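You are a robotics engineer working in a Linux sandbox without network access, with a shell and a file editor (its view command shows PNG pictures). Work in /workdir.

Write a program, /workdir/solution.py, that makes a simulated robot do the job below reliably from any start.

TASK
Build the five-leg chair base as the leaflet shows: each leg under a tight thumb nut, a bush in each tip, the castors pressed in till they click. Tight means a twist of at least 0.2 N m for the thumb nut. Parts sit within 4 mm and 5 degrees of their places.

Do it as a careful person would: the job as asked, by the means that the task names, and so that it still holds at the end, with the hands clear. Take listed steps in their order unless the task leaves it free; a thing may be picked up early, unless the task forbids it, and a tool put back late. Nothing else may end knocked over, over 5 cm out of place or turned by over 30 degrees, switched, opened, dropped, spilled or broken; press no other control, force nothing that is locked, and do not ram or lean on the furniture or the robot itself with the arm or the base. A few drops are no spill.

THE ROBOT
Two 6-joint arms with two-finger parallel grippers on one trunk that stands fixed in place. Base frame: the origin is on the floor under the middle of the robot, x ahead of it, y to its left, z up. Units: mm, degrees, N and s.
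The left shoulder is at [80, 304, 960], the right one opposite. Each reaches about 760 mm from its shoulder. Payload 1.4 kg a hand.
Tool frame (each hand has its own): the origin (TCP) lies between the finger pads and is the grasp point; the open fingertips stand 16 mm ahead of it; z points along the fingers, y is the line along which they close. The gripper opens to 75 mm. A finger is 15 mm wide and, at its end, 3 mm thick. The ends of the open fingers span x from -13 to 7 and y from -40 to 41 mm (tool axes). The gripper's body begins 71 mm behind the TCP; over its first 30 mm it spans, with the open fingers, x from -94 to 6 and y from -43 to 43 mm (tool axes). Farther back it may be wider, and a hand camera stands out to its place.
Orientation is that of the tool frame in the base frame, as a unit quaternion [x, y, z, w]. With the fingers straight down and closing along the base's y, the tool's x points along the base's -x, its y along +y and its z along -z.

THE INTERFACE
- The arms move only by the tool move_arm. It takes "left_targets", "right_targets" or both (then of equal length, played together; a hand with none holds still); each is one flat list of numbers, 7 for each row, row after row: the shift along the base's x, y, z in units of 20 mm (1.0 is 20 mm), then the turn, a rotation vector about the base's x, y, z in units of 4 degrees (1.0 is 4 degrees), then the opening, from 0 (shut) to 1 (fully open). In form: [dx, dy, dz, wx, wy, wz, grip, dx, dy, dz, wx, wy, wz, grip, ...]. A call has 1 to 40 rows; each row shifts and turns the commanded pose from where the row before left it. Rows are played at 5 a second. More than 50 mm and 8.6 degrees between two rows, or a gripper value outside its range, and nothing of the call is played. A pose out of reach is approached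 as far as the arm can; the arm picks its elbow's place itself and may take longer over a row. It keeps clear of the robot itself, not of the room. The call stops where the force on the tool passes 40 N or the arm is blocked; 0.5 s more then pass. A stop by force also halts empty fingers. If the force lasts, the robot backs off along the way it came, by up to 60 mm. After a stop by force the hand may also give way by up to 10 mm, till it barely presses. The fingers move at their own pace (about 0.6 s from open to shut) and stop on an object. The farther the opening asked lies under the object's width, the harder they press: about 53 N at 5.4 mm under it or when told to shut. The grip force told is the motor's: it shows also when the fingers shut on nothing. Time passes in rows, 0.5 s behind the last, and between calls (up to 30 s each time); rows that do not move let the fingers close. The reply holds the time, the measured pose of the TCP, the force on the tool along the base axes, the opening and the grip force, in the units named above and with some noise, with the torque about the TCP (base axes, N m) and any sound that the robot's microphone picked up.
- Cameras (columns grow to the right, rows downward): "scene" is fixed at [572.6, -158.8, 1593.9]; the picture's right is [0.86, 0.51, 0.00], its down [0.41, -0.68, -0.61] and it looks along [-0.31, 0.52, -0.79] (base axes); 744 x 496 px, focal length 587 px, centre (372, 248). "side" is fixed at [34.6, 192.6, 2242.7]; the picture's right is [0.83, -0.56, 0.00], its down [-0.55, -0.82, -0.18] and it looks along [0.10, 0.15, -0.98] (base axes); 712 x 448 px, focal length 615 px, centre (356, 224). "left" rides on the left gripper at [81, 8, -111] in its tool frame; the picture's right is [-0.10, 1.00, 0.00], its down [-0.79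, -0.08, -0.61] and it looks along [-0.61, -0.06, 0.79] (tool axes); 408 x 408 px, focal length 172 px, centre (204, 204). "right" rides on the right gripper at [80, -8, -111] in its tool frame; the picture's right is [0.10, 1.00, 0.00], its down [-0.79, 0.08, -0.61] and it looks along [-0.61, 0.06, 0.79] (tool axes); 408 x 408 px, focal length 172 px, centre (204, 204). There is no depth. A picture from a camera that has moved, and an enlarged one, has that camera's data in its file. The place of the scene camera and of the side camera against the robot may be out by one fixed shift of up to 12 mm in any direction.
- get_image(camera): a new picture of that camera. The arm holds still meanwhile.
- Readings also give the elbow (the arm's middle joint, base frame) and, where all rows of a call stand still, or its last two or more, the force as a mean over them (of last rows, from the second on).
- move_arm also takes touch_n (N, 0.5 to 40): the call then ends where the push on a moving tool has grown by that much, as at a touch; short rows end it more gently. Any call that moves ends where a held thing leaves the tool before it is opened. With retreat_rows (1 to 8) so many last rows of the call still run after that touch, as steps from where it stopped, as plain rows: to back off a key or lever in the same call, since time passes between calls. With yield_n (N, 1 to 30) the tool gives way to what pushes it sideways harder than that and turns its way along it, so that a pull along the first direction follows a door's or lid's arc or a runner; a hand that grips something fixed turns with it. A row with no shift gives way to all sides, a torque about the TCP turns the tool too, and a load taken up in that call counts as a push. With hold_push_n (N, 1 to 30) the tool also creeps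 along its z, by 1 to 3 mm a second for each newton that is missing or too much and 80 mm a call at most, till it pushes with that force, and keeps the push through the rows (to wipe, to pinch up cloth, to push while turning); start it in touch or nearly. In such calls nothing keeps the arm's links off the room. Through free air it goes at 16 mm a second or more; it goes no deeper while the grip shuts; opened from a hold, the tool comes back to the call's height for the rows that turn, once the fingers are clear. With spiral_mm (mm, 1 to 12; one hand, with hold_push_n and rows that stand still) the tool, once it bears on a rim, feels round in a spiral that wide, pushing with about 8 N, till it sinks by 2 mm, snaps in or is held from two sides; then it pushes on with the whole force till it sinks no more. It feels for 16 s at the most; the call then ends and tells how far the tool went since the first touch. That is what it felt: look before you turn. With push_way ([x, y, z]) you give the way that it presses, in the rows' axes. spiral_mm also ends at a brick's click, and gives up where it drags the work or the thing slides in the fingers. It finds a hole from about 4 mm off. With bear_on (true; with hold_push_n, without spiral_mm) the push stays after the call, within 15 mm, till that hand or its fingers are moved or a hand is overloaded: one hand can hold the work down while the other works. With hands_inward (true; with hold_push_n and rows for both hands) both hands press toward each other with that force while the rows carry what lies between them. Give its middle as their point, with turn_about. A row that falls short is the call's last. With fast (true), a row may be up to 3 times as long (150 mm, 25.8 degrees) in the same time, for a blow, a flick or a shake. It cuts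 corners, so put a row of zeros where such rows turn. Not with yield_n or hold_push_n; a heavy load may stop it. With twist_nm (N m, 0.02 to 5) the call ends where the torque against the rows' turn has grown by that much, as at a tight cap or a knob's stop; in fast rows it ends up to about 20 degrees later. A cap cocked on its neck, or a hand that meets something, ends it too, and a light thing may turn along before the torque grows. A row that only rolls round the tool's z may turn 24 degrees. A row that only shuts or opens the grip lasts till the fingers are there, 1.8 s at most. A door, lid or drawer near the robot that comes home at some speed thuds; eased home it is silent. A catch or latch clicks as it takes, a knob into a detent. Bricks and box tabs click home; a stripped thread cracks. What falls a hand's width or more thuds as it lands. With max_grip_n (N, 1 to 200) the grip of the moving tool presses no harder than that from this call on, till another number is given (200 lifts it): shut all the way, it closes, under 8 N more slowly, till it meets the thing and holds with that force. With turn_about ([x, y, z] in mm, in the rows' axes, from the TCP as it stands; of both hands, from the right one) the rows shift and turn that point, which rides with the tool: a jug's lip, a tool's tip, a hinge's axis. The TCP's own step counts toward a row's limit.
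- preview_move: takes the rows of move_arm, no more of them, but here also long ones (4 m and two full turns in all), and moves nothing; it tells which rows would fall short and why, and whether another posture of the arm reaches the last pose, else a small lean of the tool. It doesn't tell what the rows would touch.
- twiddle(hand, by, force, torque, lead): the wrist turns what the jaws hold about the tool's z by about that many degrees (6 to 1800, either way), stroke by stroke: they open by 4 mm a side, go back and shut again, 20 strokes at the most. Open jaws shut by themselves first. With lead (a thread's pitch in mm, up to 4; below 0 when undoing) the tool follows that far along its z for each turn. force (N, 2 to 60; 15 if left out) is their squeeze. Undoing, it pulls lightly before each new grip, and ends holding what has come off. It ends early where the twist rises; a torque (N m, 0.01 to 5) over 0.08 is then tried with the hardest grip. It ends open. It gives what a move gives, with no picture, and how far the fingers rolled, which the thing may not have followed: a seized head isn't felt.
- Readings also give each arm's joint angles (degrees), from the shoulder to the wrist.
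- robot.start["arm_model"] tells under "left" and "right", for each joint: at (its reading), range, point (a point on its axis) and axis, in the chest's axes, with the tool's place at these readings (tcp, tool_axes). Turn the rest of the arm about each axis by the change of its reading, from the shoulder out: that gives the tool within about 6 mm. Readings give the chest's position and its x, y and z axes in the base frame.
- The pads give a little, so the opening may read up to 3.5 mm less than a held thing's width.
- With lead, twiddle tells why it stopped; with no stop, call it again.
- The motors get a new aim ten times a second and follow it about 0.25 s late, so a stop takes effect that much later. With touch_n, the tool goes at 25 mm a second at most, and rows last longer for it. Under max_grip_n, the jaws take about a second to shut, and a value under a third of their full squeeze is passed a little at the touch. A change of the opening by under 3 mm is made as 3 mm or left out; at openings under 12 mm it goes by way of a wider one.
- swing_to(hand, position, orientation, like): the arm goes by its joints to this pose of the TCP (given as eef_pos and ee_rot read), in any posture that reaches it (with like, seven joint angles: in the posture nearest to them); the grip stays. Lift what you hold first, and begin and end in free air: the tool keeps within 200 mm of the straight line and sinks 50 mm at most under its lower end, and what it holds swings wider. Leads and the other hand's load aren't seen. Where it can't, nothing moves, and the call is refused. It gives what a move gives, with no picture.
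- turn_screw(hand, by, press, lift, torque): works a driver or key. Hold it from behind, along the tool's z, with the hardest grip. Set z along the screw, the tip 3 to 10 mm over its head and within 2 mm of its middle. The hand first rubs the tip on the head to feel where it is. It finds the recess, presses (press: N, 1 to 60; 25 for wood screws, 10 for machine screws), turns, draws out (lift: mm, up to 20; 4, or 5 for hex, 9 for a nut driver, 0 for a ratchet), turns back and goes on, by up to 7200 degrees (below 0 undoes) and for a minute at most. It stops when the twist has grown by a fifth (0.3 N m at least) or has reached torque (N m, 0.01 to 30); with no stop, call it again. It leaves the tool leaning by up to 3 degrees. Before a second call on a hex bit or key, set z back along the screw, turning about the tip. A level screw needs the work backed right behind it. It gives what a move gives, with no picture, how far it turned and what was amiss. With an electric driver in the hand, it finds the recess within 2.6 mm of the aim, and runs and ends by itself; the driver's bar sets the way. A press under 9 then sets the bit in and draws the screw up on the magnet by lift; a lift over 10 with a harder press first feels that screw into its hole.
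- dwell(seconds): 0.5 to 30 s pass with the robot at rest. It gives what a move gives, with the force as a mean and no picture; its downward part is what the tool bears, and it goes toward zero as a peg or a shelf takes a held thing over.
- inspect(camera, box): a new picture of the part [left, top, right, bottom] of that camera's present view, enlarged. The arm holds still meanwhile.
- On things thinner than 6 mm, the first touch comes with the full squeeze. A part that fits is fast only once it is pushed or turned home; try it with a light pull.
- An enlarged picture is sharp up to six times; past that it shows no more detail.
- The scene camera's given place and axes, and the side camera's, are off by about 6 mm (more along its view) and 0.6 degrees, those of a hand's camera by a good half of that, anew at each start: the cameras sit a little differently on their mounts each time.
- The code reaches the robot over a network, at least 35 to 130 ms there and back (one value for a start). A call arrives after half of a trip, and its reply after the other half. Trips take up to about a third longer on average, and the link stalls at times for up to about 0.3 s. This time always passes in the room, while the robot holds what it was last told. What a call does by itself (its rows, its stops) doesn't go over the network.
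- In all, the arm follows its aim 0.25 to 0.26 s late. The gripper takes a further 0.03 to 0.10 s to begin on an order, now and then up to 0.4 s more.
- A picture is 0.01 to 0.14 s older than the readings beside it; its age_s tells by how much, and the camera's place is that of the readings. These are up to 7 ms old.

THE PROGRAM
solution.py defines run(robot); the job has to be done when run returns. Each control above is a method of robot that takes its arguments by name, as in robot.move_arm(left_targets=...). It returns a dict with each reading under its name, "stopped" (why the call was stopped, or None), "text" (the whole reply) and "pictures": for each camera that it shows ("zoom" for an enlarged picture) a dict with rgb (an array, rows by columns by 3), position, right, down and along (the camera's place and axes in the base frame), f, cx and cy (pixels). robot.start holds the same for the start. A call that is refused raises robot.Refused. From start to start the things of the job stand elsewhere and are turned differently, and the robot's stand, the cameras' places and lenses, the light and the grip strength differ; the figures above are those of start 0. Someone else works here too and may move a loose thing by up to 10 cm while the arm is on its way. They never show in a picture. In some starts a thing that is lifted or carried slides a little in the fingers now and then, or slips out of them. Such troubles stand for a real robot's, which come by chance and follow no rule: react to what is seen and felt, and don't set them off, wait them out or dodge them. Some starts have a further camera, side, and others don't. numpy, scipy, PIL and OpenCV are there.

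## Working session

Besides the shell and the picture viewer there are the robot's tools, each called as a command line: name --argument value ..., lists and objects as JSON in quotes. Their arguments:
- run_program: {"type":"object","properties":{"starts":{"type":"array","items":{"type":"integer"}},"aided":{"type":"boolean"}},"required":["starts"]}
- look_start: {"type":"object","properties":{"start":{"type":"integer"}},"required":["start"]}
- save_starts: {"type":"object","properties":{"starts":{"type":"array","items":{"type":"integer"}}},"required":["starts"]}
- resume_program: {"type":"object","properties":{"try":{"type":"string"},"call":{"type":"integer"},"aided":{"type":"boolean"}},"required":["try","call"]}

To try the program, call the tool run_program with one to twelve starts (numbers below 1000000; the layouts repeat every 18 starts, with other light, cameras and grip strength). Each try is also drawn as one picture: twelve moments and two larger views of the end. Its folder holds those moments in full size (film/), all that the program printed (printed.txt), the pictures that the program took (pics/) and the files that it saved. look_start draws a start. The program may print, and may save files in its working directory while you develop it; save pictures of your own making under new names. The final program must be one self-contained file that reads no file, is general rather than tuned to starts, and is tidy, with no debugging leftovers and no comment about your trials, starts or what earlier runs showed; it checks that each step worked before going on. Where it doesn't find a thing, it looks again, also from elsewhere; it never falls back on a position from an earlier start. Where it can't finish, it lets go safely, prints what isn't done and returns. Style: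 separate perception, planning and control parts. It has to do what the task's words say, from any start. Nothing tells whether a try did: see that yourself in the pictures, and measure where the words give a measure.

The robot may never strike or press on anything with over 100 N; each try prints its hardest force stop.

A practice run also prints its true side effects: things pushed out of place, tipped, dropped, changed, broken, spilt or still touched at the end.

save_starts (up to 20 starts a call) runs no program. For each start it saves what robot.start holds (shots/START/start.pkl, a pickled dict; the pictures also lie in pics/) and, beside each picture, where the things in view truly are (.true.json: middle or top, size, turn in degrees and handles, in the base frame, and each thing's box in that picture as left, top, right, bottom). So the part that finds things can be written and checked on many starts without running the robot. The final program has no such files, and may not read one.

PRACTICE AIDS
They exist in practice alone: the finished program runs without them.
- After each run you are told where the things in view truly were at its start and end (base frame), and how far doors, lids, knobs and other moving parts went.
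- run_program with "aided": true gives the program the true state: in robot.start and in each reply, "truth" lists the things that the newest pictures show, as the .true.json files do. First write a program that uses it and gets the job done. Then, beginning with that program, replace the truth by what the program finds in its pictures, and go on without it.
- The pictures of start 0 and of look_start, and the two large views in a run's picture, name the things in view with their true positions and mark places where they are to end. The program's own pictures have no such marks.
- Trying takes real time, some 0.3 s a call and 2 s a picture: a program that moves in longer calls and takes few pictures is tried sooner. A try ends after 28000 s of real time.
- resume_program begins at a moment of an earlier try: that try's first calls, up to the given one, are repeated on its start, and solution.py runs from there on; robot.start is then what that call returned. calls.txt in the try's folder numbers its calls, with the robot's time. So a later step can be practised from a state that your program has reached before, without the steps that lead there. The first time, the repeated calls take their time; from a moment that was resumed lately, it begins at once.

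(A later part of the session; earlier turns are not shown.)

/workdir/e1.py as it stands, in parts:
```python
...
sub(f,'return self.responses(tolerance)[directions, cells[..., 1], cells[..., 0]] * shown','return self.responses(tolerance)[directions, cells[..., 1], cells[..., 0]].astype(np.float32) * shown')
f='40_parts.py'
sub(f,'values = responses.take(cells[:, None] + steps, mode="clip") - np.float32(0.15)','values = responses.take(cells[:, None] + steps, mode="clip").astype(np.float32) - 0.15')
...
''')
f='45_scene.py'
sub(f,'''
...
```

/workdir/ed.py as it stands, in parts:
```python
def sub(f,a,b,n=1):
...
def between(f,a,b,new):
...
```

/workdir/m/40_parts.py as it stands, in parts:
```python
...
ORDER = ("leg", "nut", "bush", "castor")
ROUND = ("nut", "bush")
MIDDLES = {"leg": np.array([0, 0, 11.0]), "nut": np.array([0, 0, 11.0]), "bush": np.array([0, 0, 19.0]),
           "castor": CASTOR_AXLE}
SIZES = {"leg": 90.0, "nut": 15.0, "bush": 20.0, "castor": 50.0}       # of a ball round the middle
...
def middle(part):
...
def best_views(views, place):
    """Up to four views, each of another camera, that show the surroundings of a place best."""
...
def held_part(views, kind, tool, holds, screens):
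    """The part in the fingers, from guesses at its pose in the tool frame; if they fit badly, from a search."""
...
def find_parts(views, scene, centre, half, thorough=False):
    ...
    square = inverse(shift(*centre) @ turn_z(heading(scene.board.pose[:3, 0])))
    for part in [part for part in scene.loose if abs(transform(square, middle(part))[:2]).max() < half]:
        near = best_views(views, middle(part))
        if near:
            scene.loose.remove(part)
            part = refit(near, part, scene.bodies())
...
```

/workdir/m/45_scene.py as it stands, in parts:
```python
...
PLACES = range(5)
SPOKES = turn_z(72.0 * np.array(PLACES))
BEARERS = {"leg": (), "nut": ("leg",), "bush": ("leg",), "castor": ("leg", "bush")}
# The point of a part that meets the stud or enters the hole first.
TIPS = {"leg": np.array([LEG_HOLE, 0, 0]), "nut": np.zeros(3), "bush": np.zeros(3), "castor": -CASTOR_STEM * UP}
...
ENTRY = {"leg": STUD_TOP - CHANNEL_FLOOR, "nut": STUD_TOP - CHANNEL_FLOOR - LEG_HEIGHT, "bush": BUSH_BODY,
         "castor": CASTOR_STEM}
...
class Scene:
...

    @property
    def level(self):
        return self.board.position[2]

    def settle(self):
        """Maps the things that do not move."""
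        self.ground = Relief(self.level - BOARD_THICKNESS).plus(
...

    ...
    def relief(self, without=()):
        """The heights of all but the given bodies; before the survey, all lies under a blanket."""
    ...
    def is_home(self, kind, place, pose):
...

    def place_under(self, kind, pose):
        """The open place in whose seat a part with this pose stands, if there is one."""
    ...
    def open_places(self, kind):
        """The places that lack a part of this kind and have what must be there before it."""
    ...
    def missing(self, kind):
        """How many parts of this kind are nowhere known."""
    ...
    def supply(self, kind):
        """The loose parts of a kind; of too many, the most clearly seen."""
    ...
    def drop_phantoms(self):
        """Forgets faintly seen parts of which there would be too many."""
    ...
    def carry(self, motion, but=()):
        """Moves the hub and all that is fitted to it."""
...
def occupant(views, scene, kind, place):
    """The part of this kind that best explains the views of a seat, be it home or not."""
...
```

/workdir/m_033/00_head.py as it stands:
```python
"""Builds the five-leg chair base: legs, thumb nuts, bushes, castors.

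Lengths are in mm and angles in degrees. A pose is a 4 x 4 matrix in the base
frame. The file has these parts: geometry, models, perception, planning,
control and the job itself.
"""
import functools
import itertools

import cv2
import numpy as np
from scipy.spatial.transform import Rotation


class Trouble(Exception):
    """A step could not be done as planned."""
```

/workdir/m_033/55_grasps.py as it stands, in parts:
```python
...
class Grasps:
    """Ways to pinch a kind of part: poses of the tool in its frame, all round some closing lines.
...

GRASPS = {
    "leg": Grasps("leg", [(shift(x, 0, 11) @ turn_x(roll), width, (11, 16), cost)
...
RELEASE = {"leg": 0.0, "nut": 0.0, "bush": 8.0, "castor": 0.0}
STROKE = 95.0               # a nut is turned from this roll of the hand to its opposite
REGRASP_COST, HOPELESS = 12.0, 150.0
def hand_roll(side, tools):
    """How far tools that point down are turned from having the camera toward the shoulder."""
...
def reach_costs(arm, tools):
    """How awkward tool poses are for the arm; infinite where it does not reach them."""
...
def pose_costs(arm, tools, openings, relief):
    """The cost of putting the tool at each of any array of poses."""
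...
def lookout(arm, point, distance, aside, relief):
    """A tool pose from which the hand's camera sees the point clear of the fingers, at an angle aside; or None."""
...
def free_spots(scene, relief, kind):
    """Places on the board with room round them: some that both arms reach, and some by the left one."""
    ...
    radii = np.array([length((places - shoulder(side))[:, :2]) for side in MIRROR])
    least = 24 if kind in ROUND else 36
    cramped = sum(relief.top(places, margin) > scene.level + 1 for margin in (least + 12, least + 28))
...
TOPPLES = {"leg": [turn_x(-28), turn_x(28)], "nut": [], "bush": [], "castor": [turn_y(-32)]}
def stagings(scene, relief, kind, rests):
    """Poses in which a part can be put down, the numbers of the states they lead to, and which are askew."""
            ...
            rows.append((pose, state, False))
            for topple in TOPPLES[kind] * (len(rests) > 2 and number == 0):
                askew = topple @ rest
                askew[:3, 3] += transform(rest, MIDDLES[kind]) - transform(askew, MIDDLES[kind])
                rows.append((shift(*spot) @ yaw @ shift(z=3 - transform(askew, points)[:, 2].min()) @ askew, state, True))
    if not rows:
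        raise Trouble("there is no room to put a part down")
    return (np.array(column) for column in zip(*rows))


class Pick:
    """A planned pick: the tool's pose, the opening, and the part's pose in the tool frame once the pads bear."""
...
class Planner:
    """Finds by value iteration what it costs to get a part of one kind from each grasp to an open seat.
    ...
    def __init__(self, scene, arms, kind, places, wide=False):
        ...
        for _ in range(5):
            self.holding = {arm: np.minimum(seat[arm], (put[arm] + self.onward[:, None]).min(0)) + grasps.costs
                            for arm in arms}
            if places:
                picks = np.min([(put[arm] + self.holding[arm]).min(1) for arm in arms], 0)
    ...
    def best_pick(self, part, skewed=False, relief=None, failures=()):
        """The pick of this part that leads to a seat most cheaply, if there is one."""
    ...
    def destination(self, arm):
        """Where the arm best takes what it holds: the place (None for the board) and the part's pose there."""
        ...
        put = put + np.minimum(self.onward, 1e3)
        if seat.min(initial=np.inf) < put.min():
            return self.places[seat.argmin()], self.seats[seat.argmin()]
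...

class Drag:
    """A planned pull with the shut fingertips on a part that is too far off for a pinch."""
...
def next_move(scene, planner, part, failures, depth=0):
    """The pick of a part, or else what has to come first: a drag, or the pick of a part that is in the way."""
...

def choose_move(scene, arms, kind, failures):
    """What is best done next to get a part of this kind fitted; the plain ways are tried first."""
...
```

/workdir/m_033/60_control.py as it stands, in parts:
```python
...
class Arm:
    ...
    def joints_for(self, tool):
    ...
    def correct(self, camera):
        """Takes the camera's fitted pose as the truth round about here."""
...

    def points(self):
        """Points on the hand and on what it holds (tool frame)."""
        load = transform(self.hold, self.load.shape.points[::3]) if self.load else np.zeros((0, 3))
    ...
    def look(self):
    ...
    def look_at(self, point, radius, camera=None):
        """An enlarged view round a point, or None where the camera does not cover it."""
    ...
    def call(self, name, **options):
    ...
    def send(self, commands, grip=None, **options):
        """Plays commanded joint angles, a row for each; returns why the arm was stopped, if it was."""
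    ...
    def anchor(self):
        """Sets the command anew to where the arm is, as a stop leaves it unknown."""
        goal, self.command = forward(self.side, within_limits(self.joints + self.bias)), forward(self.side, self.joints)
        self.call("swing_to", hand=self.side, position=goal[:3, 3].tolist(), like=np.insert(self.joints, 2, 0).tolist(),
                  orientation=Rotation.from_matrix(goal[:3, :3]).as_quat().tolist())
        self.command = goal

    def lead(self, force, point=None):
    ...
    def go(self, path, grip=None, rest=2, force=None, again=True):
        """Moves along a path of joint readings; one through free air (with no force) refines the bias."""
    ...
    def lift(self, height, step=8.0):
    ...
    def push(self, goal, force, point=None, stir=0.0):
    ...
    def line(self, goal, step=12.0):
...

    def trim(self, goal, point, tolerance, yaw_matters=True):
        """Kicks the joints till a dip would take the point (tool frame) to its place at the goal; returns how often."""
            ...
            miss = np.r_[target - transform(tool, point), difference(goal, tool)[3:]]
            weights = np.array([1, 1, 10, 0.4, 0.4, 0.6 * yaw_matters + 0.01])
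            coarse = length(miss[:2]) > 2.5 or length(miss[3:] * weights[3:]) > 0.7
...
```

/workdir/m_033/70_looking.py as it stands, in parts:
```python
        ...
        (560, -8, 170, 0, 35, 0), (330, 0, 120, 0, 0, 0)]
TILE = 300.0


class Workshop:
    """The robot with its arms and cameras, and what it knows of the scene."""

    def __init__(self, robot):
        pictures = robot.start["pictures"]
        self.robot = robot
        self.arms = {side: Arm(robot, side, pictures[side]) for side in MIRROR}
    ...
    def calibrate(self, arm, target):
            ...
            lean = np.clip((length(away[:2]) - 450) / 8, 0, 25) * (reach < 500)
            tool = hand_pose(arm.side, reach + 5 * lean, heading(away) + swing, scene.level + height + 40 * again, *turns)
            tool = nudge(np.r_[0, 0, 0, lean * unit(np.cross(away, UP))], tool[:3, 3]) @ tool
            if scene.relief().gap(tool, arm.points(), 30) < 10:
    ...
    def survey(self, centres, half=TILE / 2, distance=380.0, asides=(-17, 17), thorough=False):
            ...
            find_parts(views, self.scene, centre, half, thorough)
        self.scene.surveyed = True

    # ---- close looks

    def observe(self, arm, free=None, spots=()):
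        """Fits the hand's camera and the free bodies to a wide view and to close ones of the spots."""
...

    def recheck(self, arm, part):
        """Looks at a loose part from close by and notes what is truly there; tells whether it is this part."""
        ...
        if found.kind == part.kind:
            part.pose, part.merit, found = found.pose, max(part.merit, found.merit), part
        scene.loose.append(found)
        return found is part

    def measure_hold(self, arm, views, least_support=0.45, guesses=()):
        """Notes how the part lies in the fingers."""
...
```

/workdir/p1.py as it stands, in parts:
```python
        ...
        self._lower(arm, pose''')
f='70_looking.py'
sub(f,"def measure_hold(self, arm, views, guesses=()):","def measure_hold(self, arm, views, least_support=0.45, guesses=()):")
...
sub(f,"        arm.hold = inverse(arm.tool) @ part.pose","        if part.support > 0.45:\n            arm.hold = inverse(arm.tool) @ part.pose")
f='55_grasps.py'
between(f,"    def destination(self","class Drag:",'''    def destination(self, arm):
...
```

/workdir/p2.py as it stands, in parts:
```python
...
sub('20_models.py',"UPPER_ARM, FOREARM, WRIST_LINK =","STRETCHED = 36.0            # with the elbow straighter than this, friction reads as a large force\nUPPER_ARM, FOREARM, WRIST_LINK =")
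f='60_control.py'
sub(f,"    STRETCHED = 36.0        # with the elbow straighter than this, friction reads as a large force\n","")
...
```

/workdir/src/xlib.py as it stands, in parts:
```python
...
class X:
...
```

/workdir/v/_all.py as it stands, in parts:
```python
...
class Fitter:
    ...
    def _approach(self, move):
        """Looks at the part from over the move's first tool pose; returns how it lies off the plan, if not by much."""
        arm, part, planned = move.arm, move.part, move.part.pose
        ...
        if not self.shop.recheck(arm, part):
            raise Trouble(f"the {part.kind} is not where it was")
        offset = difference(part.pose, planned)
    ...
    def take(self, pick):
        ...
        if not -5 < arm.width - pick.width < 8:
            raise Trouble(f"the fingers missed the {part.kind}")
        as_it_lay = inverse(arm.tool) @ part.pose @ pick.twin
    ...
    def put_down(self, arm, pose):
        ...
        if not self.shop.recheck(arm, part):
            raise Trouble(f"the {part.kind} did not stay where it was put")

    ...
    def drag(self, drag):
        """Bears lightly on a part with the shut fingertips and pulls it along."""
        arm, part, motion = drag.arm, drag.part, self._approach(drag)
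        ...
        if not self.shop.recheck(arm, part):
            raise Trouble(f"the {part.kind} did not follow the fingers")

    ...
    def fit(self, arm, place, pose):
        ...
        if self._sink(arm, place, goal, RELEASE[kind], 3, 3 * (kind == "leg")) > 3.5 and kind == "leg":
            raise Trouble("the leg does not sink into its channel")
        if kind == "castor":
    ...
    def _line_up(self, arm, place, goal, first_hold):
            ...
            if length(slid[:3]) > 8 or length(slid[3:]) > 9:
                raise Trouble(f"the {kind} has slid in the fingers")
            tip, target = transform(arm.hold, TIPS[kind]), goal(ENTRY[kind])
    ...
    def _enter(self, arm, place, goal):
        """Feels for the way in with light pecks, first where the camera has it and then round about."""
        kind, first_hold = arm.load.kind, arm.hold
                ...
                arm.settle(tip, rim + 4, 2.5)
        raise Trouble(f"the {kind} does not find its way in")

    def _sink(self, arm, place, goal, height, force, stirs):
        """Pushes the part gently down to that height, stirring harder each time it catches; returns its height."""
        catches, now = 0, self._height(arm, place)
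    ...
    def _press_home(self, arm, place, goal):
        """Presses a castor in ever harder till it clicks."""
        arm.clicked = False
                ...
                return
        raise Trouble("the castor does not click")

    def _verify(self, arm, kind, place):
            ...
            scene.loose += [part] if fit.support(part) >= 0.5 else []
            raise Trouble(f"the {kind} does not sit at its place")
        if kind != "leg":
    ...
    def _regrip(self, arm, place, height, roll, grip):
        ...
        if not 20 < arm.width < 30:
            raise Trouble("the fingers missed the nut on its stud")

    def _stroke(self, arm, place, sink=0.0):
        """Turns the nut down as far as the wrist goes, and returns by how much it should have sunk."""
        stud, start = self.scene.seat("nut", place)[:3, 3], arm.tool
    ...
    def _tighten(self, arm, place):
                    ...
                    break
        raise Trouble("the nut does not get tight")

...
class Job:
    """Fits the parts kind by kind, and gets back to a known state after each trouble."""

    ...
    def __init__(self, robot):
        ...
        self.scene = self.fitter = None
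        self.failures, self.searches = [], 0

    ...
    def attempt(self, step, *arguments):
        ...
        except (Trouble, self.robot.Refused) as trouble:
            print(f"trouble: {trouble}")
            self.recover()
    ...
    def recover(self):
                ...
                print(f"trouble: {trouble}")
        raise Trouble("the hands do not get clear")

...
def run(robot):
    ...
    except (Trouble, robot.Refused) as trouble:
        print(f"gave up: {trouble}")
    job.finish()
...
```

```bash
cd /workdir; cat > e2.py <<'E'
from ed import *
f='55_grasps.py'
between(f,'GRASPS = {','STROKE = ','''# A leg is best held near its hole, where a catch on the stud has no lever to turn it in the fingers.
GRASPS = {
    "leg": Grasps("leg", [(shift(-42, 0, 13.5), 24.8, (14,), 0)]
                  + [(shift(x, 0, 11) @ turn_x(roll), width, (11, 16), cost)
                     for x, cost in ((-20, 5), (10, 14), (40, 18)) for roll, width in ((0, 24.8), (90, 22))]),
    "nut": Grasps("nut", [(shift(z=11), 26.2, (9, 12, 14.5), 0)]),
    "bush": Grasps("bush", [(shift(z=19), 24.1, (9.5, 12.5), 0), (shift(z=6), 16.7, (11,), 3)]),
    "castor": Grasps("castor", [(shift(*CASTOR_AXLE) @ shift(-8), 48.6, (8,), 0),
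                                (shift(*CASTOR_AXLE), 48.6, (8, 15), 1)]
                     + [(shift(*CASTOR_AXLE) @ shift(y=y) @ turn_y(-spin) @ turn_z(90), 50, (10,), 4)
                        for y in (-17, 17) for spin in (0, 47, -88)])}
RELEASE = {"leg": 6.0, "nut": 0.0, "bush": 8.0, "castor": 0.0}      # from this height a part drops home by itself
''')
sub(f,'least = 24 if kind in ROUND else 36','least = 36 if kind == "castor" else 24')
between(f,'            for topple in TOPPLES','class Pick','''            for topple in TOPPLES[kind] * (len(rests) > 2 and number == 0):
                askew = topple @ rest
                askew[:3, 3] += transform(rest, MIDDLES[kind]) - transform(askew, MIDDLES[kind])
                askew[2, 3] += 3 - transform(askew, points)[:, 2].min()
                rows.append((shift(*spot) @ yaw @ askew, state, True))
    poses, states, askew = zip(*rows) if rows else ((), (), ())
    return np.reshape(poses, (-1, 4, 4)), np.array(states, int), np.array(askew, bool)


''')
between(f,'            self.holding = {arm','            if places:','''            self.holding = {arm: np.minimum(seat[arm], (put[arm] + self.onward[:, None]).min(0, initial=np.inf))
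                            + grasps.costs for arm in arms}
''')
between(f,'        if seat.min(initial=np.inf) < put.min():','class Drag','''        if seat.min(initial=np.inf) < put.min(initial=np.inf):
            return self.places[seat.argmin()], self.seats[seat.argmin()]
        return None, self.stagings[put.argmin()] if np.isfinite(put).any() else self._any_way_down(arm)

    def _any_way_down(self, arm):
        """A pose just over the board, or over where it came from, for a part that lies oddly in the fingers."""
        spots = np.array([middle(arm.load), *free_spots(self.scene, self.relief, self.kind)])
        number, tilt, roll = grid(np.arange(len(spots)), np.arange(0, 61, 15.0), np.arange(-105, 106, 15.0))
        turns = turn_z(heading(spots[number] - shoulder(arm.side))) @ turn_y(-tilt) @ turn_z(roll) @ FINGERS_DOWN
        tools = shift(*(spots[number] - transform(turns @ arm.hold, MIDDLES[self.kind])).T) @ turns
        tools = np.r_[tools, [arm.load.pose @ inverse(arm.hold)]]
        points = np.r_[arm.points(), finger_points(arm.width + 16)]
        tools = shift(z=3 - self.relief.gap(tools, points, 5)) @ tools
        heights = transform(tools @ arm.hold, MIDDLES[self.kind])[:, 2]
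        return tools[(reach_costs(arm, tools) + heights).argmin()] @ arm.hold


''')
between(f,'def choose_move',None,'''def obstructs(part, kind, seat):
    """Whether a loose part lies where one of this kind comes down to a seat."""
    solids = [solid for height in (0, 15, 30) for solid in Body(kind, shift(z=height) @ seat).solids()]
    return inside(part.points(), solids, 1).mean() > 0.05


def choose_move(scene, arms, kind, places, failures):
    """What is best done next to fit a part of this kind at one of the places; the plain ways are tried first."""
    parts = scene.supply(kind)
    begun = [(part, place) for part in parts if (place := scene.place_under(kind, part.pose)) is not None]
    if begun:
        parts, places = [begun[0][0]], [begun[0][1]]
    for other in scene.loose * (not begun):
        if any(obstructs(other, kind, scene.seat(kind, place)) for place in places):
            if move := next_move(scene, Planner(scene, arms, other.kind, [], True), other, failures):
                return move
    for wide in (False, True):
        planner = Planner(scene, arms, kind, places, wide)
        for skewed in (False, True):
            picks = [pick for part in parts if (pick := planner.best_pick(part, skewed, None, failures))]
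            if picks:
                return min(picks, key=lambda pick: pick.cost)
    moves = (next_move(scene, planner, part, failures) for part in parts)
    return next((move for move in moves if move), None)


# =============================================================================
# Planning: where the hub has to stand
# =============================================================================

SAFE_OVERHANG = 25.0        # pressing on a socket farther beyond the board's edge would tip the jig


def hub_costs(scene, hubs):
    """How ill each of these poses of the hub suits the work that is left, which is mostly the left arm's."""
    def over(values, limit):
        return np.maximum(values - limit, 0)

    foot = transform(scene.mount.pose, shoulder("left"))
    studs, sockets = (length((transform(hubs, transform(SPOKES, [radius, 0, 0])) - foot)[..., :2])
                      for radius in (STUD_RADIUS, SOCKET_RADIUS))
    no_nut, no_castor = (np.array([(kind, place) not in scene.fitted for place in PLACES])
                         for kind in ("nut", "castor"))
    tipping = over(scene.overhangs(hubs), SAFE_OVERHANG - 12) * (1.0 if scene.fitted else 0.15)
    costs = over(studs, 460) @ no_nut + (over(sockets, 588) + over(190, sockets) + tipping) @ no_castor
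    wheels = transform(SPOKES, [(x, y, 0) for x in (150, 190, 230) for y in (-25, 0, 25)]).reshape(-1, 3)
    for margin, cost in ((4, 60), (12, 20), (22, 6)):
        costs += cost * (scene.ground.top(transform(hubs, wheels), margin) > scene.level + 58).any(1)
    return costs


def hub_goal(scene):
    """The shift that brings the hub to a clearly better place without sweeping anything along, or None."""
    moves = np.c_[(*grid(*[np.arange(-150, 151, 6.0)] * 2), np.zeros(51 ** 2))]
    costs = hub_costs(scene, shift(*moves.T) @ scene.hub.pose) + 0.05 * length(moves)
    others, outline = Relief(0.0).plus([scene.board, scene.leaflet, *scene.loose]), scene.hub.points()[::2]
    before = others.top(outline, 8) > scene.level + 3
    for share in (0.25, 0.5, 0.75, 1.0):
        touched = others.top(outline + share * moves[:, None], 8) > scene.level + 3
        costs += 8 * (touched & ~before).any(1)
    return moves[costs.argmin()] if costs[length(moves).argmin()] - costs.min() > 7 else None


def hub_grasp(scene, arm, way):
    """A tool pose and the width there for sliding the hub that way: at its ring or, once legs hide that, at a leg."""
    centre, legs = scene.hub.position, [scene.fitted["leg", place] for place in PLACES if ("nut", place) in scene.fast]
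    if legs:
        grasps, width = GRASPS["leg"], 24.8
        tools = np.concatenate([leg.pose @ grasps.poses[grasps.widths == width] for leg in legs])
        costs = abs(np.cross(tools[:, :3, 3] - centre, unit(way))[:, 2]) / 8 + (tools[:, 2, 3] - centre[2]) / 2
    else:
        tilt, roll, height = grid(np.arange(0, 41, 4.0), np.arange(-30, 31, 6.0), np.arange(42, 47, 1.0))
        tools = (shift(*centre) @ shift(z=height) @ turn_z(heading(centre - shoulder(arm.side)) + roll)
                 @ turn_y(-tilt) @ FINGERS_DOWN @ shift(-Grasps.PAD_MIDDLE, 0, -12))
        costs, width = 2 * height + abs(roll) / 15, 59.0
    costs += pose_costs(arm, tools, width + 11, scene.relief()) + reach_costs(arm, shift(*way) @ tools)
    if np.isinf(costs.min()):
        raise Trouble("the hub cannot be reached")
    return tools[costs.argmin()], width
''')
f='60_control.py'
sub(f,'''        self.call("swing_to", hand=self.side, position=goal[:3, 3].tolist(), like=np.insert(self.joints, 2, 0).tolist(),
                  orientation=Rotation.from_matrix(goal[:3, :3]).as_quat().tolist())
        self.command = goal
''','''        with contextlib.suppress(self.robot.Refused):
            self.call("swing_to", hand=self.side, position=goal[:3, 3].tolist(),
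                      orientation=Rotation.from_matrix(goal[:3, :3]).as_quat().tolist(),
                      like=np.insert(self.joints, 2, 0).tolist())
            self.command = goal
''')
sub('00_head.py','import functools','import collections\nimport contextlib\nimport functools')
sub(f,'def trim(self, goal, point, tolerance, yaw_matters=True):','def trim(self, goal, point, tolerance, tilt_weight=0.4, yaw_weight=0.6):')
sub(f,'weights = np.array([1, 1, 10, 0.4, 0.4, 0.6 * yaw_matters + 0.01])','weights = np.array([1, 1, 10, tilt_weight, tilt_weight, yaw_weight + 0.01])')
sub(f,'''    def points(self):
''','''    @property
    def load_pose(self):
        return self.tool @ self.hold

    def points(self):
''')
open('m/'+f,'a').write('''
    def lower(self, goal, point):
        """Takes the tool straight down to a pose, with the least error at that point (tool frame)."""
        self.go(self.line(shift(z=3) @ goal, 6))
        if self.force[2] < 13:
            self.trim(goal, point, 1.2)
            if self.settle(point, transform(goal, point)[2]) < 4.5:
                return
        raise Trouble("the hand met something on its way down")

    def release(self, spare, lift):
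        """Eases the joints, opens the fingers by that much and lifts them away."""
        self.set_grip(0, 2)
        self.load = None
        self.set_grip(self.width + spare)
        self.lift(lift)

    def is_caught(self):
        """Whether the tool fails to follow a slight push to either side."""
        start, places = self.tool, []
        aside = unit(np.cross(UP, start[:3, 3] - shoulder(self.side)))
        for step in (4, -4, 0):
            self.push(shift(*step * aside) @ start, np.zeros(3))
            places.append(self.tool[:3, 3] @ aside)
        return places[0] - places[1] < 4
''')
f='70_looking.py'
sub(f,'''TILE = 300.0
''','''TILE = 300.0


def close_ups(kind, pose):
    """The middles and radii of the close looks that tell the pose of a part."""
    if kind == "leg":
        return [(transform(pose, [x, 0, LEG_HEIGHT / 2]), 34) for x in (LEG_HOLE, LEG_SOCKET)]
    return [(transform(pose, MIDDLES[kind]), SIZES[kind] + 12)]
''')
sub(f,'''            tool = hand_pose(arm.side, reach + 5 * lean, heading(away) + swing, scene.level + height + 40 * again, *turns)
''','''            height += scene.level + 40 * again
            tool = hand_pose(arm.side, reach + 5 * lean, heading(away) + swing, height, *turns)
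''')
sub(f,'''        self.scene.surveyed = True
''','''        self.scene.drop_phantoms()
        self.scene.surveyed = True
''')
between(f,'    def observe(','    def recheck','''    def observe(self, arm, free=None, spots=(), screens=()):
        """Fits the hand's camera and the free bodies to a wide view and to close ones of the spots."""
        scene, free = self.scene, free or {}
        wide = arm.look()
        views = [wide] + [view for view in (arm.look_at(*spot, wide.camera) for spot in spots) if view]
        freedom = {wide.camera: np.linalg.cholesky(arm.errors.camera_covariance(arm.joints, arm.sense)), **free}
        bodies = list({body: None for body in [scene.board, scene.hub, *free]})
        screens, hub_before = [scene.mount, *scene.bodies(), *screens], scene.hub.pose
        if arm.load:
            screens.append(Body(arm.load.kind, arm.load_pose))
        fit = Fit([wide], bodies, freedom, screens=screens)
        if spots:
            fit = Fit(views, bodies, freedom, (10, 7, 5, 3, 2, 2), screens)
        scene.carry(scene.hub.pose @ inverse(hub_before), but=bodies)
        arm.correct(wide.camera)
        return views, fit

''')
sub(f,'''            part.pose, part.merit, found = found.pose, max(part.merit, found.merit), part
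''','''            part.pose, part.merit, part.support = found.pose, max(part.merit, found.merit), found.support
            found = part
''')
between(f,'    def measure_hold(',None,'''    def measure_hold(self, arm, least_support=0.45, guesses=(), views=None):
        """Notes how the part lies in the fingers."""
        views = views or self.observe(arm, spots=close_ups(arm.load.kind, arm.load_pose))[0]
        part = held_part(views, arm.load.kind, arm.tool, list(guesses) or [arm.hold], self.scene.bodies())
        if part.support < least_support:
            raise Trouble(f"the {part.kind} does not show in the fingers")
        if part.support > 0.45:
            arm.hold = inverse(arm.tool) @ part.pose

    # ---- looks at the hub and its seats

    def watch_seat(self, arm, kind, place):
        """Looks closely at a seat and at the part over it or in it, and refits what bears that seat."""
        scene, seat = self.scene, self.scene.seat(kind, place)
        spots = close_ups(kind, arm.load_pose if arm.load else seat)
        if arm.load and kind != "leg":
            spots = [(transform(seat, TIPS[kind]) + (ENTRY[kind] + 8) * UP, 30)] + spots * (kind == "castor")
        bearers = [scene.fitted[other, place] for other in BEARERS[kind]]
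        on_hub = [inverse(scene.hub.pose) @ body.pose for body in bearers]
        free = {scene.hub: sliding(2, 1), **{body: sliding(1.5, body.kind == "leg") for body in bearers}}
        views, fit = self.observe(arm, free, spots, [] if arm.load else [Body(kind, seat)])
        if fit.support(scene.hub) < 0.5:
            self.relocate_hub(arm)
            raise Trouble("the hub is not where it was")
        for body, before in zip(bearers, on_hub):
            if not scene.could_sit(body, place):
                body.pose = scene.hub.pose @ before if body.kind == "leg" else scene.seat(body.kind, place)
            if arm.load and fit.seen[body] > 60 and fit.support(body) < 0.25:
                raise Trouble(f"the {body.kind} does not show under the {kind}")
        return views

    def examine(self, arm, kind, place):
        """Notes what the empty hand's camera shows in a seat: a fitted part, a loose one, or none."""
        scene, key = self.scene, (kind, place)
        scene.fitted.pop(key, None)
        scene.loose = [part for part in scene.loose if part.kind != kind or scene.place_under(kind, part.pose) != place]
        part = occupant(self.watch_seat(arm, kind, place), scene, kind, place)
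        home = scene.is_home(kind, place, part.pose)
        if part.support < (0.4 if home and key in scene.fast else 0.55):
            return None
        if home and (key in scene.fast or kind in ("leg", "bush")):
            scene.fit(part, place)
        else:
            scene.loose.append(part)
        return part

    def visit(self, kind, place):
        """Examines a seat from one side and, unless its part is home, from the other."""
        scene, arm = self.scene, self.arms["left"]
        for aside in (22, -22):
            tool = lookout(arm, transform(scene.seat(kind, place), MIDDLES[kind]), 260, aside, scene.relief())
            if tool is not None:
                self.travel(arm, tool, FULL_OPENING)
                self.examine(arm, kind, place)
            if (kind, place) in scene.fitted:
                return
        if not any(scene.place_under(kind, part.pose) == place for part in scene.supply(kind)):
            scene.fast.discard((kind, place))
            if kind == "castor":
                self.visit("bush", place)

    def relocate_hub(self, arm):
        """Finds the hub again from the hand above it, first near where it is thought to be."""
        scene, hub, view = self.scene, self.scene.hub, arm.look()
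        for steps in (np.arange(-30, 31, 5.0), np.arange(-120, 121, 7.5)):
            x, y, turn = grid(steps, steps, np.arange(-35, 36, 1.5))
            poses = shift(x, y) @ hub.pose @ turn_z(turn)
            found, fit = best_of([view], "hub", poses, sliding(8, 3), 4, scene.loose)
            if fit.support() > (0.4 if scene.fitted else 0.55):
                scene.carry(found.pose @ inverse(hub.pose))
                return self.observe(arm, {hub: sliding(3, 2)})
        raise Trouble("the hub does not show")
''')
f='45_scene.py'
sub(f,'"nut": ("leg",), "bush"','"nut": (), "bush"')
sub(f,'''    def place_under(''','''    def could_sit(self, part, place):
        """Whether the pose of a fitted leg or bush lies within the play of its seat."""
        swing = difference(part.pose, self.seat(part.kind, place))[5] * (part.kind == "leg")
        return length(self.offset(part.kind, place, part.pose)) < 1.8 and abs(swing) < 2

    def fit(self, part, place):
        """Notes a part as fitted; a leg keeps the slight swing about its stud with which it was seen."""
        seat = self.seat(part.kind, place)
        swing = np.clip(difference(part.pose, seat)[5], -1.5, 1.5) * (part.kind == "leg")
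        part.pose = about_upright(transform(seat, TIPS[part.kind]), swing) @ seat
        self.fitted[part.kind, place] = part

    def place_under(''')
E
python e2.py
cat > m/75_skills.py <<'E'


# =============================================================================
# Control: handling loose things
# =============================================================================

FULL_GRIP, LIGHT_GRIP = 200, 14     # N


class Handler:
    """Picks parts up, puts them down and slides things; each step is checked, and a failed one raises Trouble."""

    def __init__(self, shop):
        self.shop, self.scene = shop, shop.scene

    def _approach(self, move):
        """Looks at the part from over the move's first tool pose; returns how it lies off the plan, if not by much."""
        arm, part, planned = move.arm, move.part, move.part.pose
        tips = transform(move.tools[0], finger_points(move.opening))[:, 2].min()
        self.shop.travel(arm, raised(arm.errors, move.tools[0], part.points()[:, 2].max() - tips + 16), move.opening)
        place = self.scene.place_under(part.kind, part.pose)
        if place is not None:
            self.shop.watch_seat(arm, part.kind, place)
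        elif not self.shop.recheck(arm, part):
            raise Trouble(f"the {part.kind} is not where it was")
        offset = difference(part.pose, planned)
        return part.pose @ inverse(planned) if length(offset[:3]) < 6 and length(offset[3:]) < 8 else None

    def grasp(self, pick):
        """Shuts the fingers on a part and returns guesses at its hold; none if the pick must be planned anew."""
        arm, part, motion = pick.arm, pick.part, self._approach(pick)
        if motion is None:
            return []
        arm.lower(motion @ pick.tools[0], pick.pinch)
        arm.set_grip(0, max_grip_n=FULL_GRIP)
        if not -5 < arm.width - pick.width < 8:
            raise Trouble(f"the fingers missed the {part.kind}")
        as_it_lay = inverse(arm.tool) @ part.pose @ pick.twin
        slip = difference(as_it_lay @ inverse(pick.hold) @ shift(*pick.pinch), shift(*pick.pinch))
        squared = nudge(slip * [1, 0, 1, 0, 1, 0], pick.pinch) @ pick.hold
        self.scene.loose.remove(part)
        arm.load, arm.hold = part, squared
        return [squared, shift(y=-slip[1]) @ as_it_lay]

    def pick_up(self, arm, guesses):
        arm.lift(32, 5)
        self.shop.measure_hold(arm, guesses=guesses)

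    def put_down(self, arm, pose):
        part = arm.load
        self.shop.travel(arm, shift(z=16) @ pose @ inverse(arm.hold))
        self.shop.measure_hold(arm, 0.0)
        arm.lower(pose @ inverse(arm.hold), transform(arm.hold, MIDDLES[part.kind]))
        part.pose = arm.load_pose
        self.scene.loose.append(part)
        arm.release(16, 40)
        if not self.shop.recheck(arm, part):
            raise Trouble(f"the {part.kind} did not stay where it was put")

    def _is_seated(self, arm):
        """Whether the part in the fingers is so far into a seat that lifting it might lift the hub."""
        kind = arm.load.kind
        place = self.scene.place_under(kind, arm.load_pose)
        if place is None:
            return False
        return self.scene.offset(kind, place, arm.load_pose)[2] < ENTRY[kind] - WELL_IN[kind] or arm.is_caught()

    def get_clear(self, arm):
        """Takes the hand up from wherever it is; what it holds is left in its seat or put down."""
        arm.anchor()
        if arm.load:
            arm.set_grip(0, max_grip_n=FULL_GRIP)
            if arm.width < 5 or self._is_seated(arm):
                arm.load = None
        if not arm.load:
            arm.set_grip(arm.width + 12)
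        arm.lift(max(self.scene.level + 110 - arm.tool[2, 3], 30))
        if arm.load:
            self.shop.measure_hold(arm, 0.0)
            self.put_down(arm, Planner(self.scene, [arm], arm.load.kind, [], True).destination(arm)[1])

    def drag(self, drag):
        """Bears lightly on a part with the shut fingertips and pulls it along."""
        arm, part, motion = drag.arm, drag.part, self._approach(drag)
        if motion is None:
            return
        start = shift(*transform(motion, middle(part)) - middle(part)) @ drag.tools[0]
        way, tip = drag.tools[-1, :3, 3] - drag.tools[0, :3, 3], FINGERTIP * UP
        arm.go(arm.line(shift(z=4) @ start, 5))
        arm.trim(start, tip, 1.5, yaw_weight=0)
        arm.dip(tip, transform(start, tip)[2] - 2, push=3)
        arm.go(arm.line(shift(*way) @ arm.tool, 3), force=1.5 * unit(way) - 3 * UP)
        part.pose = shift(*way) @ part.pose
        arm.lift(30)
        if not self.shop.recheck(arm, part):
            raise Trouble(f"the {part.kind} did not follow the fingers")

    def shift_hub(self, arm, way):
        """Slides the hub with its jig, pulling no harder than it takes."""
        scene, shop, pinch = self.scene, self.shop, 12 * UP
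        tool, width = hub_grasp(scene, arm, way)
        shop.travel(arm, shift(z=35) @ tool, width + 11)
        before = scene.hub.pose
        shop.observe(arm, {scene.hub: sliding(3, 1)}, [(transform(tool, pinch), 60)])
        arm.lower(scene.hub.pose @ inverse(before) @ tool, pinch)
        arm.set_grip(0, max_grip_n=FULL_GRIP)
        start, force = arm.tool, 4.0
        for _ in range(30):
            rest = (start[:3, 3] + way - arm.tool[:3, 3]) * [1, 1, 0]
            if rest @ unit(way) < 6 or arm.width < width - 9:
                break
            aim = shift(*way - rest + 8 * unit(rest)) @ start
            if arm.push(aim, force * unit(rest) + min(force, 10) * UP, transform(aim, pinch)):
                break
            if length((start[:3, 3] + way - arm.tool[:3, 3])[:2]) > length(rest) - 3:
                force += 2
        arm.set_grip(0, 2)
        scene.carry(shift(*(arm.tool[:3, 3] - start[:3, 3]) * [1, 1, 0]))
        arm.release(11, 60)
        shop.relocate_hub(arm)


# =============================================================================
# Control: fitting the parts
# =============================================================================

# How far past the rim a part must have sunk to count as in, and the height from which it needs no more stirring.
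WELL_IN = {"leg": 7.0, "nut": 2.4, "bush": 6.0, "castor": 7.0}
DEEP = {"leg": 7.5, "bush": 9.0, "castor": 9.0}
# Where to feel for the way in: along the camera's view, and across it.
PECKS = [(0, 0), (2.5, 0), (-2.5, 0), (0, 2.3), (0, -2.3), (5, 0), (-5, 0), (0, 0)]
TRIM_WEIGHTS = {"leg": (0.7, 1.4), "nut": (0.5, 0.0), "bush": (0.4, 0.0), "castor": (0.4, 0.4)}    # of tilt and yaw
PRESSES = (6, 11, 16, 20, 24, 28, 32, 36, 40, 46, 54)      # N


class Seating:
    """Brings the part in an arm's fingers home at a place; pose is the one of its twins that suits the hand."""

    def __init__(self, shop, arm, place, pose):
        self.shop, self.scene, self.arm, self.place = shop, shop.scene, arm, place
        self.kind, self.first_hold, self.aside = arm.load.kind, arm.hold, np.zeros(3)
        turn = heading((inverse(self.scene.seat(self.kind, place)) @ pose)[:3, 0])
        self.twin = turn_z(turn * (self.kind in ROUND))

    @property
    def tip(self):
        """The part's tip in the tool frame."""
        return transform(self.arm.hold, TIPS[self.kind])

    def offset(self):
        return self.scene.offset(self.kind, self.place, self.arm.load_pose)

    def goal(self, height):
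        """The tool's pose with the part at that height over its seat."""
        seat = self.scene.seat(self.kind, self.place)
        return shift(*self.aside + height * UP) @ seat @ self.twin @ inverse(self.arm.hold)

    def enter(self):
        """Feels for the way in with light pecks, first where the camera has it and then round about."""
        arm, kind, first_way = self.arm, self.kind, 0
        self.shop.travel(arm, self.goal(ENTRY[kind] + 16))
        for along, across in PECKS:
            self._line_up(first_way * along, across)
            rim = transform(self.goal(ENTRY[kind]), self.tip)[2]
            arm.dip(self.tip, rim - 3, push=2)
            height = self._sink(ENTRY[kind] - WELL_IN[kind], 2, 0)
            if height < ENTRY[kind] - WELL_IN[kind]:
                return
            # A part that touches too soon is farther from the camera than it seemed.
            first_way = first_way or (-1 if height > ENTRY[kind] else 1)
            arm.dip(self.tip, rim + 4)
            if kind == "nut" and self.offset()[2] < height + 3.5 and arm.is_caught():
                return
        raise Trouble(f"the {kind} does not find its way in")

    def _line_up(self, along, across):
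        """Brings the part, by sight, to just over its stud or hole, or that far beside it."""
        arm, kind = self.arm, self.kind
        for _ in range(4):
            views = self.shop.watch_seat(arm, kind, self.place)
            self.shop.measure_hold(arm, views=views)
            slid = difference(inverse(arm.hold), inverse(self.first_hold))
            if length(slid[:3]) > 8 or length(slid[3:]) > 9:
                raise Trouble(f"the {kind} has slid in the fingers")
            sight = transform(arm.tool, self.tip) - views[0].camera.position
            self.aside = transform(turn_z(heading(sight)), [along, across, 0])
            target = self.goal(ENTRY[kind])
            miss = transform(target, self.tip) - transform(arm.tool, self.tip)
            if miss[2] > -2:
                arm.settle(self.tip, transform(target, self.tip)[2] + 4.5, 2)
            if length(miss[:2]) > 6 or miss[2] < -9:
                arm.go(arm.line(shift(z=5) @ target, 4))
            elif arm.trim(target, self.tip, 0.7, *TRIM_WEIGHTS[kind]) < 2:
                return

    def _sink(self, height, force, stirs):
        """Pushes the part gently down to that height, stirring harder each time it catches; returns its height."""
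        catches, now = 0, self.offset()[2]
        while now > height and catches <= stirs:
            tip = transform(self.arm.tool, self.tip)
            wiggle = about_upright(tip, 0.8 * catches * (-1) ** catches)
            goal = wiggle @ self.goal(max(now - (5 if stirs else 3), -1))
            self.arm.push(goal, -(force + catches) * UP, tip, 1.2 * catches)
            before, now = now, self.offset()[2]
            if now > before - 1:
                catches += 1 if stirs and now > DEEP[self.kind] else stirs + 1
        return now

    def finish(self):
        """Brings home a part that has found its way in, lets go and checks it."""
        arm, kind, key = self.arm, self.kind, (self.kind, self.place)
        self.aside = np.clip(self.offset(), -3, 3) * [1, 1, 0]
        if kind == "nut":
            height, arm.load = np.clip(self.offset()[2], 0, 9), None
            Screwing(self.scene, arm, self.place).run(height)
            self.scene.fast.add(key)
        else:
            self._swivel()
            if self._sink(0.5, 3, 3) > DEEP[kind] and kind == "leg":
                raise Trouble("the leg does not sink into its channel")
            if kind == "castor" and key not in self.scene.fast:
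                self._press()
                self.scene.fast.add(key)
        arm.release(12, 50 if kind == "castor" else 30)
        self.shop.examine(arm, kind, self.place)
        if key not in self.scene.fitted:
            raise Trouble(f"the {kind} does not sit at its place")

    def _swivel(self):
        """Turns the part about its tip to the heading that it is to have."""
        arm = self.arm
        turn = difference(self.goal(0), arm.tool)[5]
        if abs(turn) > 2.5:
            turns = about_upright(transform(arm.tool, self.tip), np.linspace(0, turn, int(abs(turn) / 4) + 2)[1:])
            arm.go(arm.joints_for(turns @ arm.tool), force=np.zeros(3))

    def _press(self):
        """Presses a castor in ever harder till it clicks."""
        arm = self.arm
        arm.clicked = False
        for force in PRESSES:
            arm.push(self.goal(0), -force * UP, arm.load_pose[:3, 3])
            if arm.clicked:
                return
            if length(self.offset()[:2]) > 8 or self.offset()[2] < -14:
                break
        raise Trouble("the castor does not click")


class Screwing:
    """Runs a nut down its stud with a light grip, which slips when it bears, and tightens it with a hard one."""

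    TIGHT = 0.5             # N m as the motors read it, which leaves room for their friction
    PITCH = 1.25
    GRASP_HEIGHT = 20.0     # of the TCP over the nut's foot

    def __init__(self, scene, arm, place):
        self.arm, self.seat = arm, scene.seat("nut", place)[:3, 3]

    def run(self, height):
        twists = []
        self.arm.set_grip(0, max_grip_n=LIGHT_GRIP)
        while height > -1.5:
            height -= self._stroke(2.0 * (not twists))
            twists.append(self.arm.moment[2])
            if len(twists) > 2 and height < 3.5 and twists[-1] > np.median(twists[:-1]) + 0.09:
                break
            self._regrip(max(height, 0), STROKE, LIGHT_GRIP)
        self._tighten()

    def _stroke(self, sink):
        """Turns the nut down as far as the wrist goes, and returns by how much it should have sunk."""
        arm, start = self.arm, self.arm.tool
        angle = STROKE + hand_roll(arm.side, start)
        travel, shares = angle / 360 * self.PITCH, np.linspace(0, 1, int(abs(angle) / 8) + 2)[1:]
        tools = shift(z=-(travel + sink) * shares) @ about_upright(self.seat, -angle * shares) @ start
        arm.go(arm.joints_for(tools), force=np.zeros(3))
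        return travel

    def _regrip(self, height, roll, grip):
        """Opens the fingers, rolls the hand back and takes the nut anew, with its foot at that height."""
        arm = self.arm
        arm.set_grip(38, 2)
        now = hand_roll(arm.side, arm.tool)
        rolls = heading(self.seat - shoulder(arm.side)) + np.linspace(now, roll, int(abs(roll - now) / 8) + 2)[1:]
        place = shift(*self.seat + (height + self.GRASP_HEIGHT) * UP)
        arm.go(arm.joints_for(place @ turn_z(rolls) @ FINGERS_DOWN @ shift(-Grasps.PAD_MIDDLE)))
        arm.set_grip(0, max_grip_n=grip)
        if not 20 < arm.width < 30:
            raise Trouble("the fingers missed the nut on its stud")

    def _tighten(self):
        arm = self.arm
        for _ in range(8):
            self._regrip(0, 30, FULL_GRIP)
            for lead in itertools.chain((3, 5, 7, 8, 9), itertools.repeat(10, 10)):
                arm.send([arm.joints_for(about_upright(self.seat, -lead) @ arm.tool) + arm.bias] * 4)
                if arm.moment[2] > self.TIGHT and lead >= 7:
                    return
                if hand_roll(arm.side, arm.tool) < -60:
                    break
        raise Trouble("the nut does not get tight")
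E
cat > m/80_job.py <<'E'


# =============================================================================
# The job
# =============================================================================

class Job:
    """Fits the parts kind by kind, and gets back to a known state after each trouble."""

    MOVES = 30              # at most, for each kind of part
    HUB_SHIFTS = 6
    SEARCHES = [(300.0, (-30, 30)), (240.0, (-35, 0, 35)), (340.0, (-10, 42))]      # distance and angles aside

    def __init__(self, robot):
        self.robot, self.shop = robot, Workshop(robot)
        self.arms = list(self.shop.arms.values())
        self.scene = self.handler = None
        self.failures = []          # tool poses of moves that went wrong
        self.seat = None            # kind and place at which a hand is at work
        self.counts = collections.Counter()

    def do(self):
        shop = self.shop
        shop.get_ready()
        self.scene, self.handler = shop.scene, Handler(shop)
        shop.survey(shop.tiles())
        self.place_hub()
        self.work()
        for place in PLACES:
            if ("castor", place) in self.scene.fitted:
                self.seat = "castor", place
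                self.attempt(shop.visit, *self.seat)
        self.work()

    def place_hub(self):
        while self.counts["hub"] < self.HUB_SHIFTS and (way := hub_goal(self.scene)) is not None:
            self.counts["hub"] += 1
            self.attempt(self.handler.shift_hub, self.shop.arms["left"], way)

    def work(self):
        """Goes on with the first kind of part that is still wanted somewhere, till there is none."""
        while kinds := [kind for kind in ORDER if self.scene.open_places(kind) and self.counts[kind] < self.MOVES]:
            self.counts[kinds[0]] += 1
            self.advance(kinds[0])

    def advance(self, kind):
        places = self.scene.open_places(kind)
        if kind == "castor":
            overhangs = self.scene.overhangs(self.scene.hub.pose)
            places = [place for place in places if overhangs[place] < SAFE_OVERHANG]
            if not places:
                self.place_hub()
        move = choose_move(self.scene, self.arms, kind, places or self.scene.open_places(kind), self.failures)
        if move is None:
            self.search(kind)
        elif not self.attempt(self.carry_out, move):
            self.failures.append(move.tools[0])

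    def carry_out(self, move):
        if isinstance(move, Drag):
            return self.handler.drag(move)
        arm, kind = move.arm, move.part.kind
        place = self.scene.place_under(kind, move.part.pose)
        self.seat = None if place is None else (kind, place)
        guesses = self.handler.grasp(move)
        if not guesses:
            return None
        if self.seat:
            return Seating(self.shop, arm, place, arm.load_pose).finish()
        self.handler.pick_up(arm, guesses)
        move.planner.relief = self.scene.relief()
        place, pose = move.planner.destination(arm)
        if place is None:
            return self.handler.put_down(arm, pose)
        self.seat, seating = (kind, place), Seating(self.shop, arm, place, pose)
        seating.enter()
        return seating.finish()

    def search(self, kind):
        """Looks into the open seats and over the whole table, each time from elsewhere; at last gives the kind up."""
        number = self.counts[kind, "searches"]
        self.counts[kind, "searches"] += 1
        if number == len(self.SEARCHES):
            self.counts[kind] = self.MOVES
            return
        for place in self.scene.open_places(kind):
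            self.attempt(self.shop.visit, kind, place)
        if self.scene.open_places(kind):
            self.attempt(self.shop.survey, self.shop.tiles(), TILE / 2, *self.SEARCHES[number], True)

    def attempt(self, step, *arguments):
        try:
            step(*arguments)
            return True
        except (Trouble, self.robot.Refused) as trouble:
            print(f"trouble: {trouble}")
            self.recover()
            return False
        finally:
            self.seat = None

    def recover(self):
        """Frees the hands, and looks again round where they were and at the seat they worked at."""
        shop, scene = self.shop, self.scene
        places = [np.r_[arm.tool[:2, 3], scene.level] for arm in self.arms if arm.side not in shop.parked]
        for _ in range(4):
            try:
                self.clear_hands()
                if self.seat:
                    shop.visit(*self.seat)
                for half, distance, asides, thorough in ((130, 330, (-17, 17), False), (170, 300, (-32, 32), True)):
                    if not thorough or any(scene.missing(kind) > 0 for kind in ORDER):
                        shop.survey(places, half, distance, asides, thorough)
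                return
            except (Trouble, self.robot.Refused) as trouble:
                print(f"trouble: {trouble}")
        raise Trouble("the hands do not get clear")

    def clear_hands(self):
        for arm in self.arms:
            if arm.side not in self.shop.parked:
                self.handler.get_clear(arm)

    def finish(self):
        """Leaves the hands empty and out of the way, and tells what is not done."""
        with contextlib.suppress(Trouble, self.robot.Refused):
            if any(arm.load for arm in self.arms):
                self.clear_hands()
        with contextlib.suppress(Trouble, self.robot.Refused):
            self.shop.park(*self.arms)
        fitted = collections.Counter(kind for kind, _ in (self.scene.fitted if self.scene else ()))
        for kind in ORDER:
            if fitted[kind] < len(PLACES):
                print(f"not done: {len(PLACES) - fitted[kind]} of the {len(PLACES)} places lack their {kind}")


def run(robot):
    job = Job(robot)
    try:
        job.do()
    except (Trouble, robot.Refused) as trouble:
        print(f"gave up: {trouble}")
    job.finish()
E
python - <<'E'
from ed import *
sub('40_parts.py','''    for part in [part for part in scene.loose if abs(transform(square, middle(part))[:2]).max() < half]:
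        near = best_views(views, middle(part))
        if near:
''','''    for part in [part for part in scene.loose if abs(transform(square, middle(part))[:2]).max() < half]:
        near = best_views(views, middle(part))
        if near and scene.place_under(part.kind, part.pose) is None:
''')
E
python build.py; cat v/t7a.txt v/t7b.txt | cut -c1-190
```

```text
0 46s 36 tries; missing [0, 0, 0, 0] weakest ['nut [628. 452. 744.] t12 63/0.73', 'nut [584. 361. 752.] t0 71/0.78']
2 41s 28 tries; missing [0, 0, -1, 0] weakest ['bush [239. 495. 749.] t77 50/0.65', 'bush [ 719. -106.  756.] t0 66/0.70', 'bush [ 440. -102.  765.] t0 75/0.70']
3 58s 51 tries; missing [-1, 0, -2, 0] weakest ['leg [ 183. -129.  743.] t90 49/0.64', 'bush [ 231. -380.  732.] t172 50/0.53', 'bush [ 235. -320.  741.] t74 56/0.70', 'nut [342. -69. 750.] 
21 49s 34 tries; missing [0, -1, 0, 0] weakest ['nut [235. 204. 744.] t90 32/0.57', 'castor [ 350. -275.  764.] t52 57/0.76', 'nut [616. -84. 751.] t0 77/0.73']
22 55s 35 tries; missing [-1, 0, -1, 0] weakest ['bush [229. 116. 757.] t77 46/0.64', 'nut [617. -67. 765.] t0 64/0.69', 'nut [748. -24. 756.] t0 65/0.71', 'nut [372. -29. 765.] t0 78/0.74']
23 50s 36 tries; missing [0, 0, 0, 0] weakest ['nut [740. -87. 746.] t0 65/0.71', 'nut [ 679. -117.  755.] t0 68/0.76']
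```

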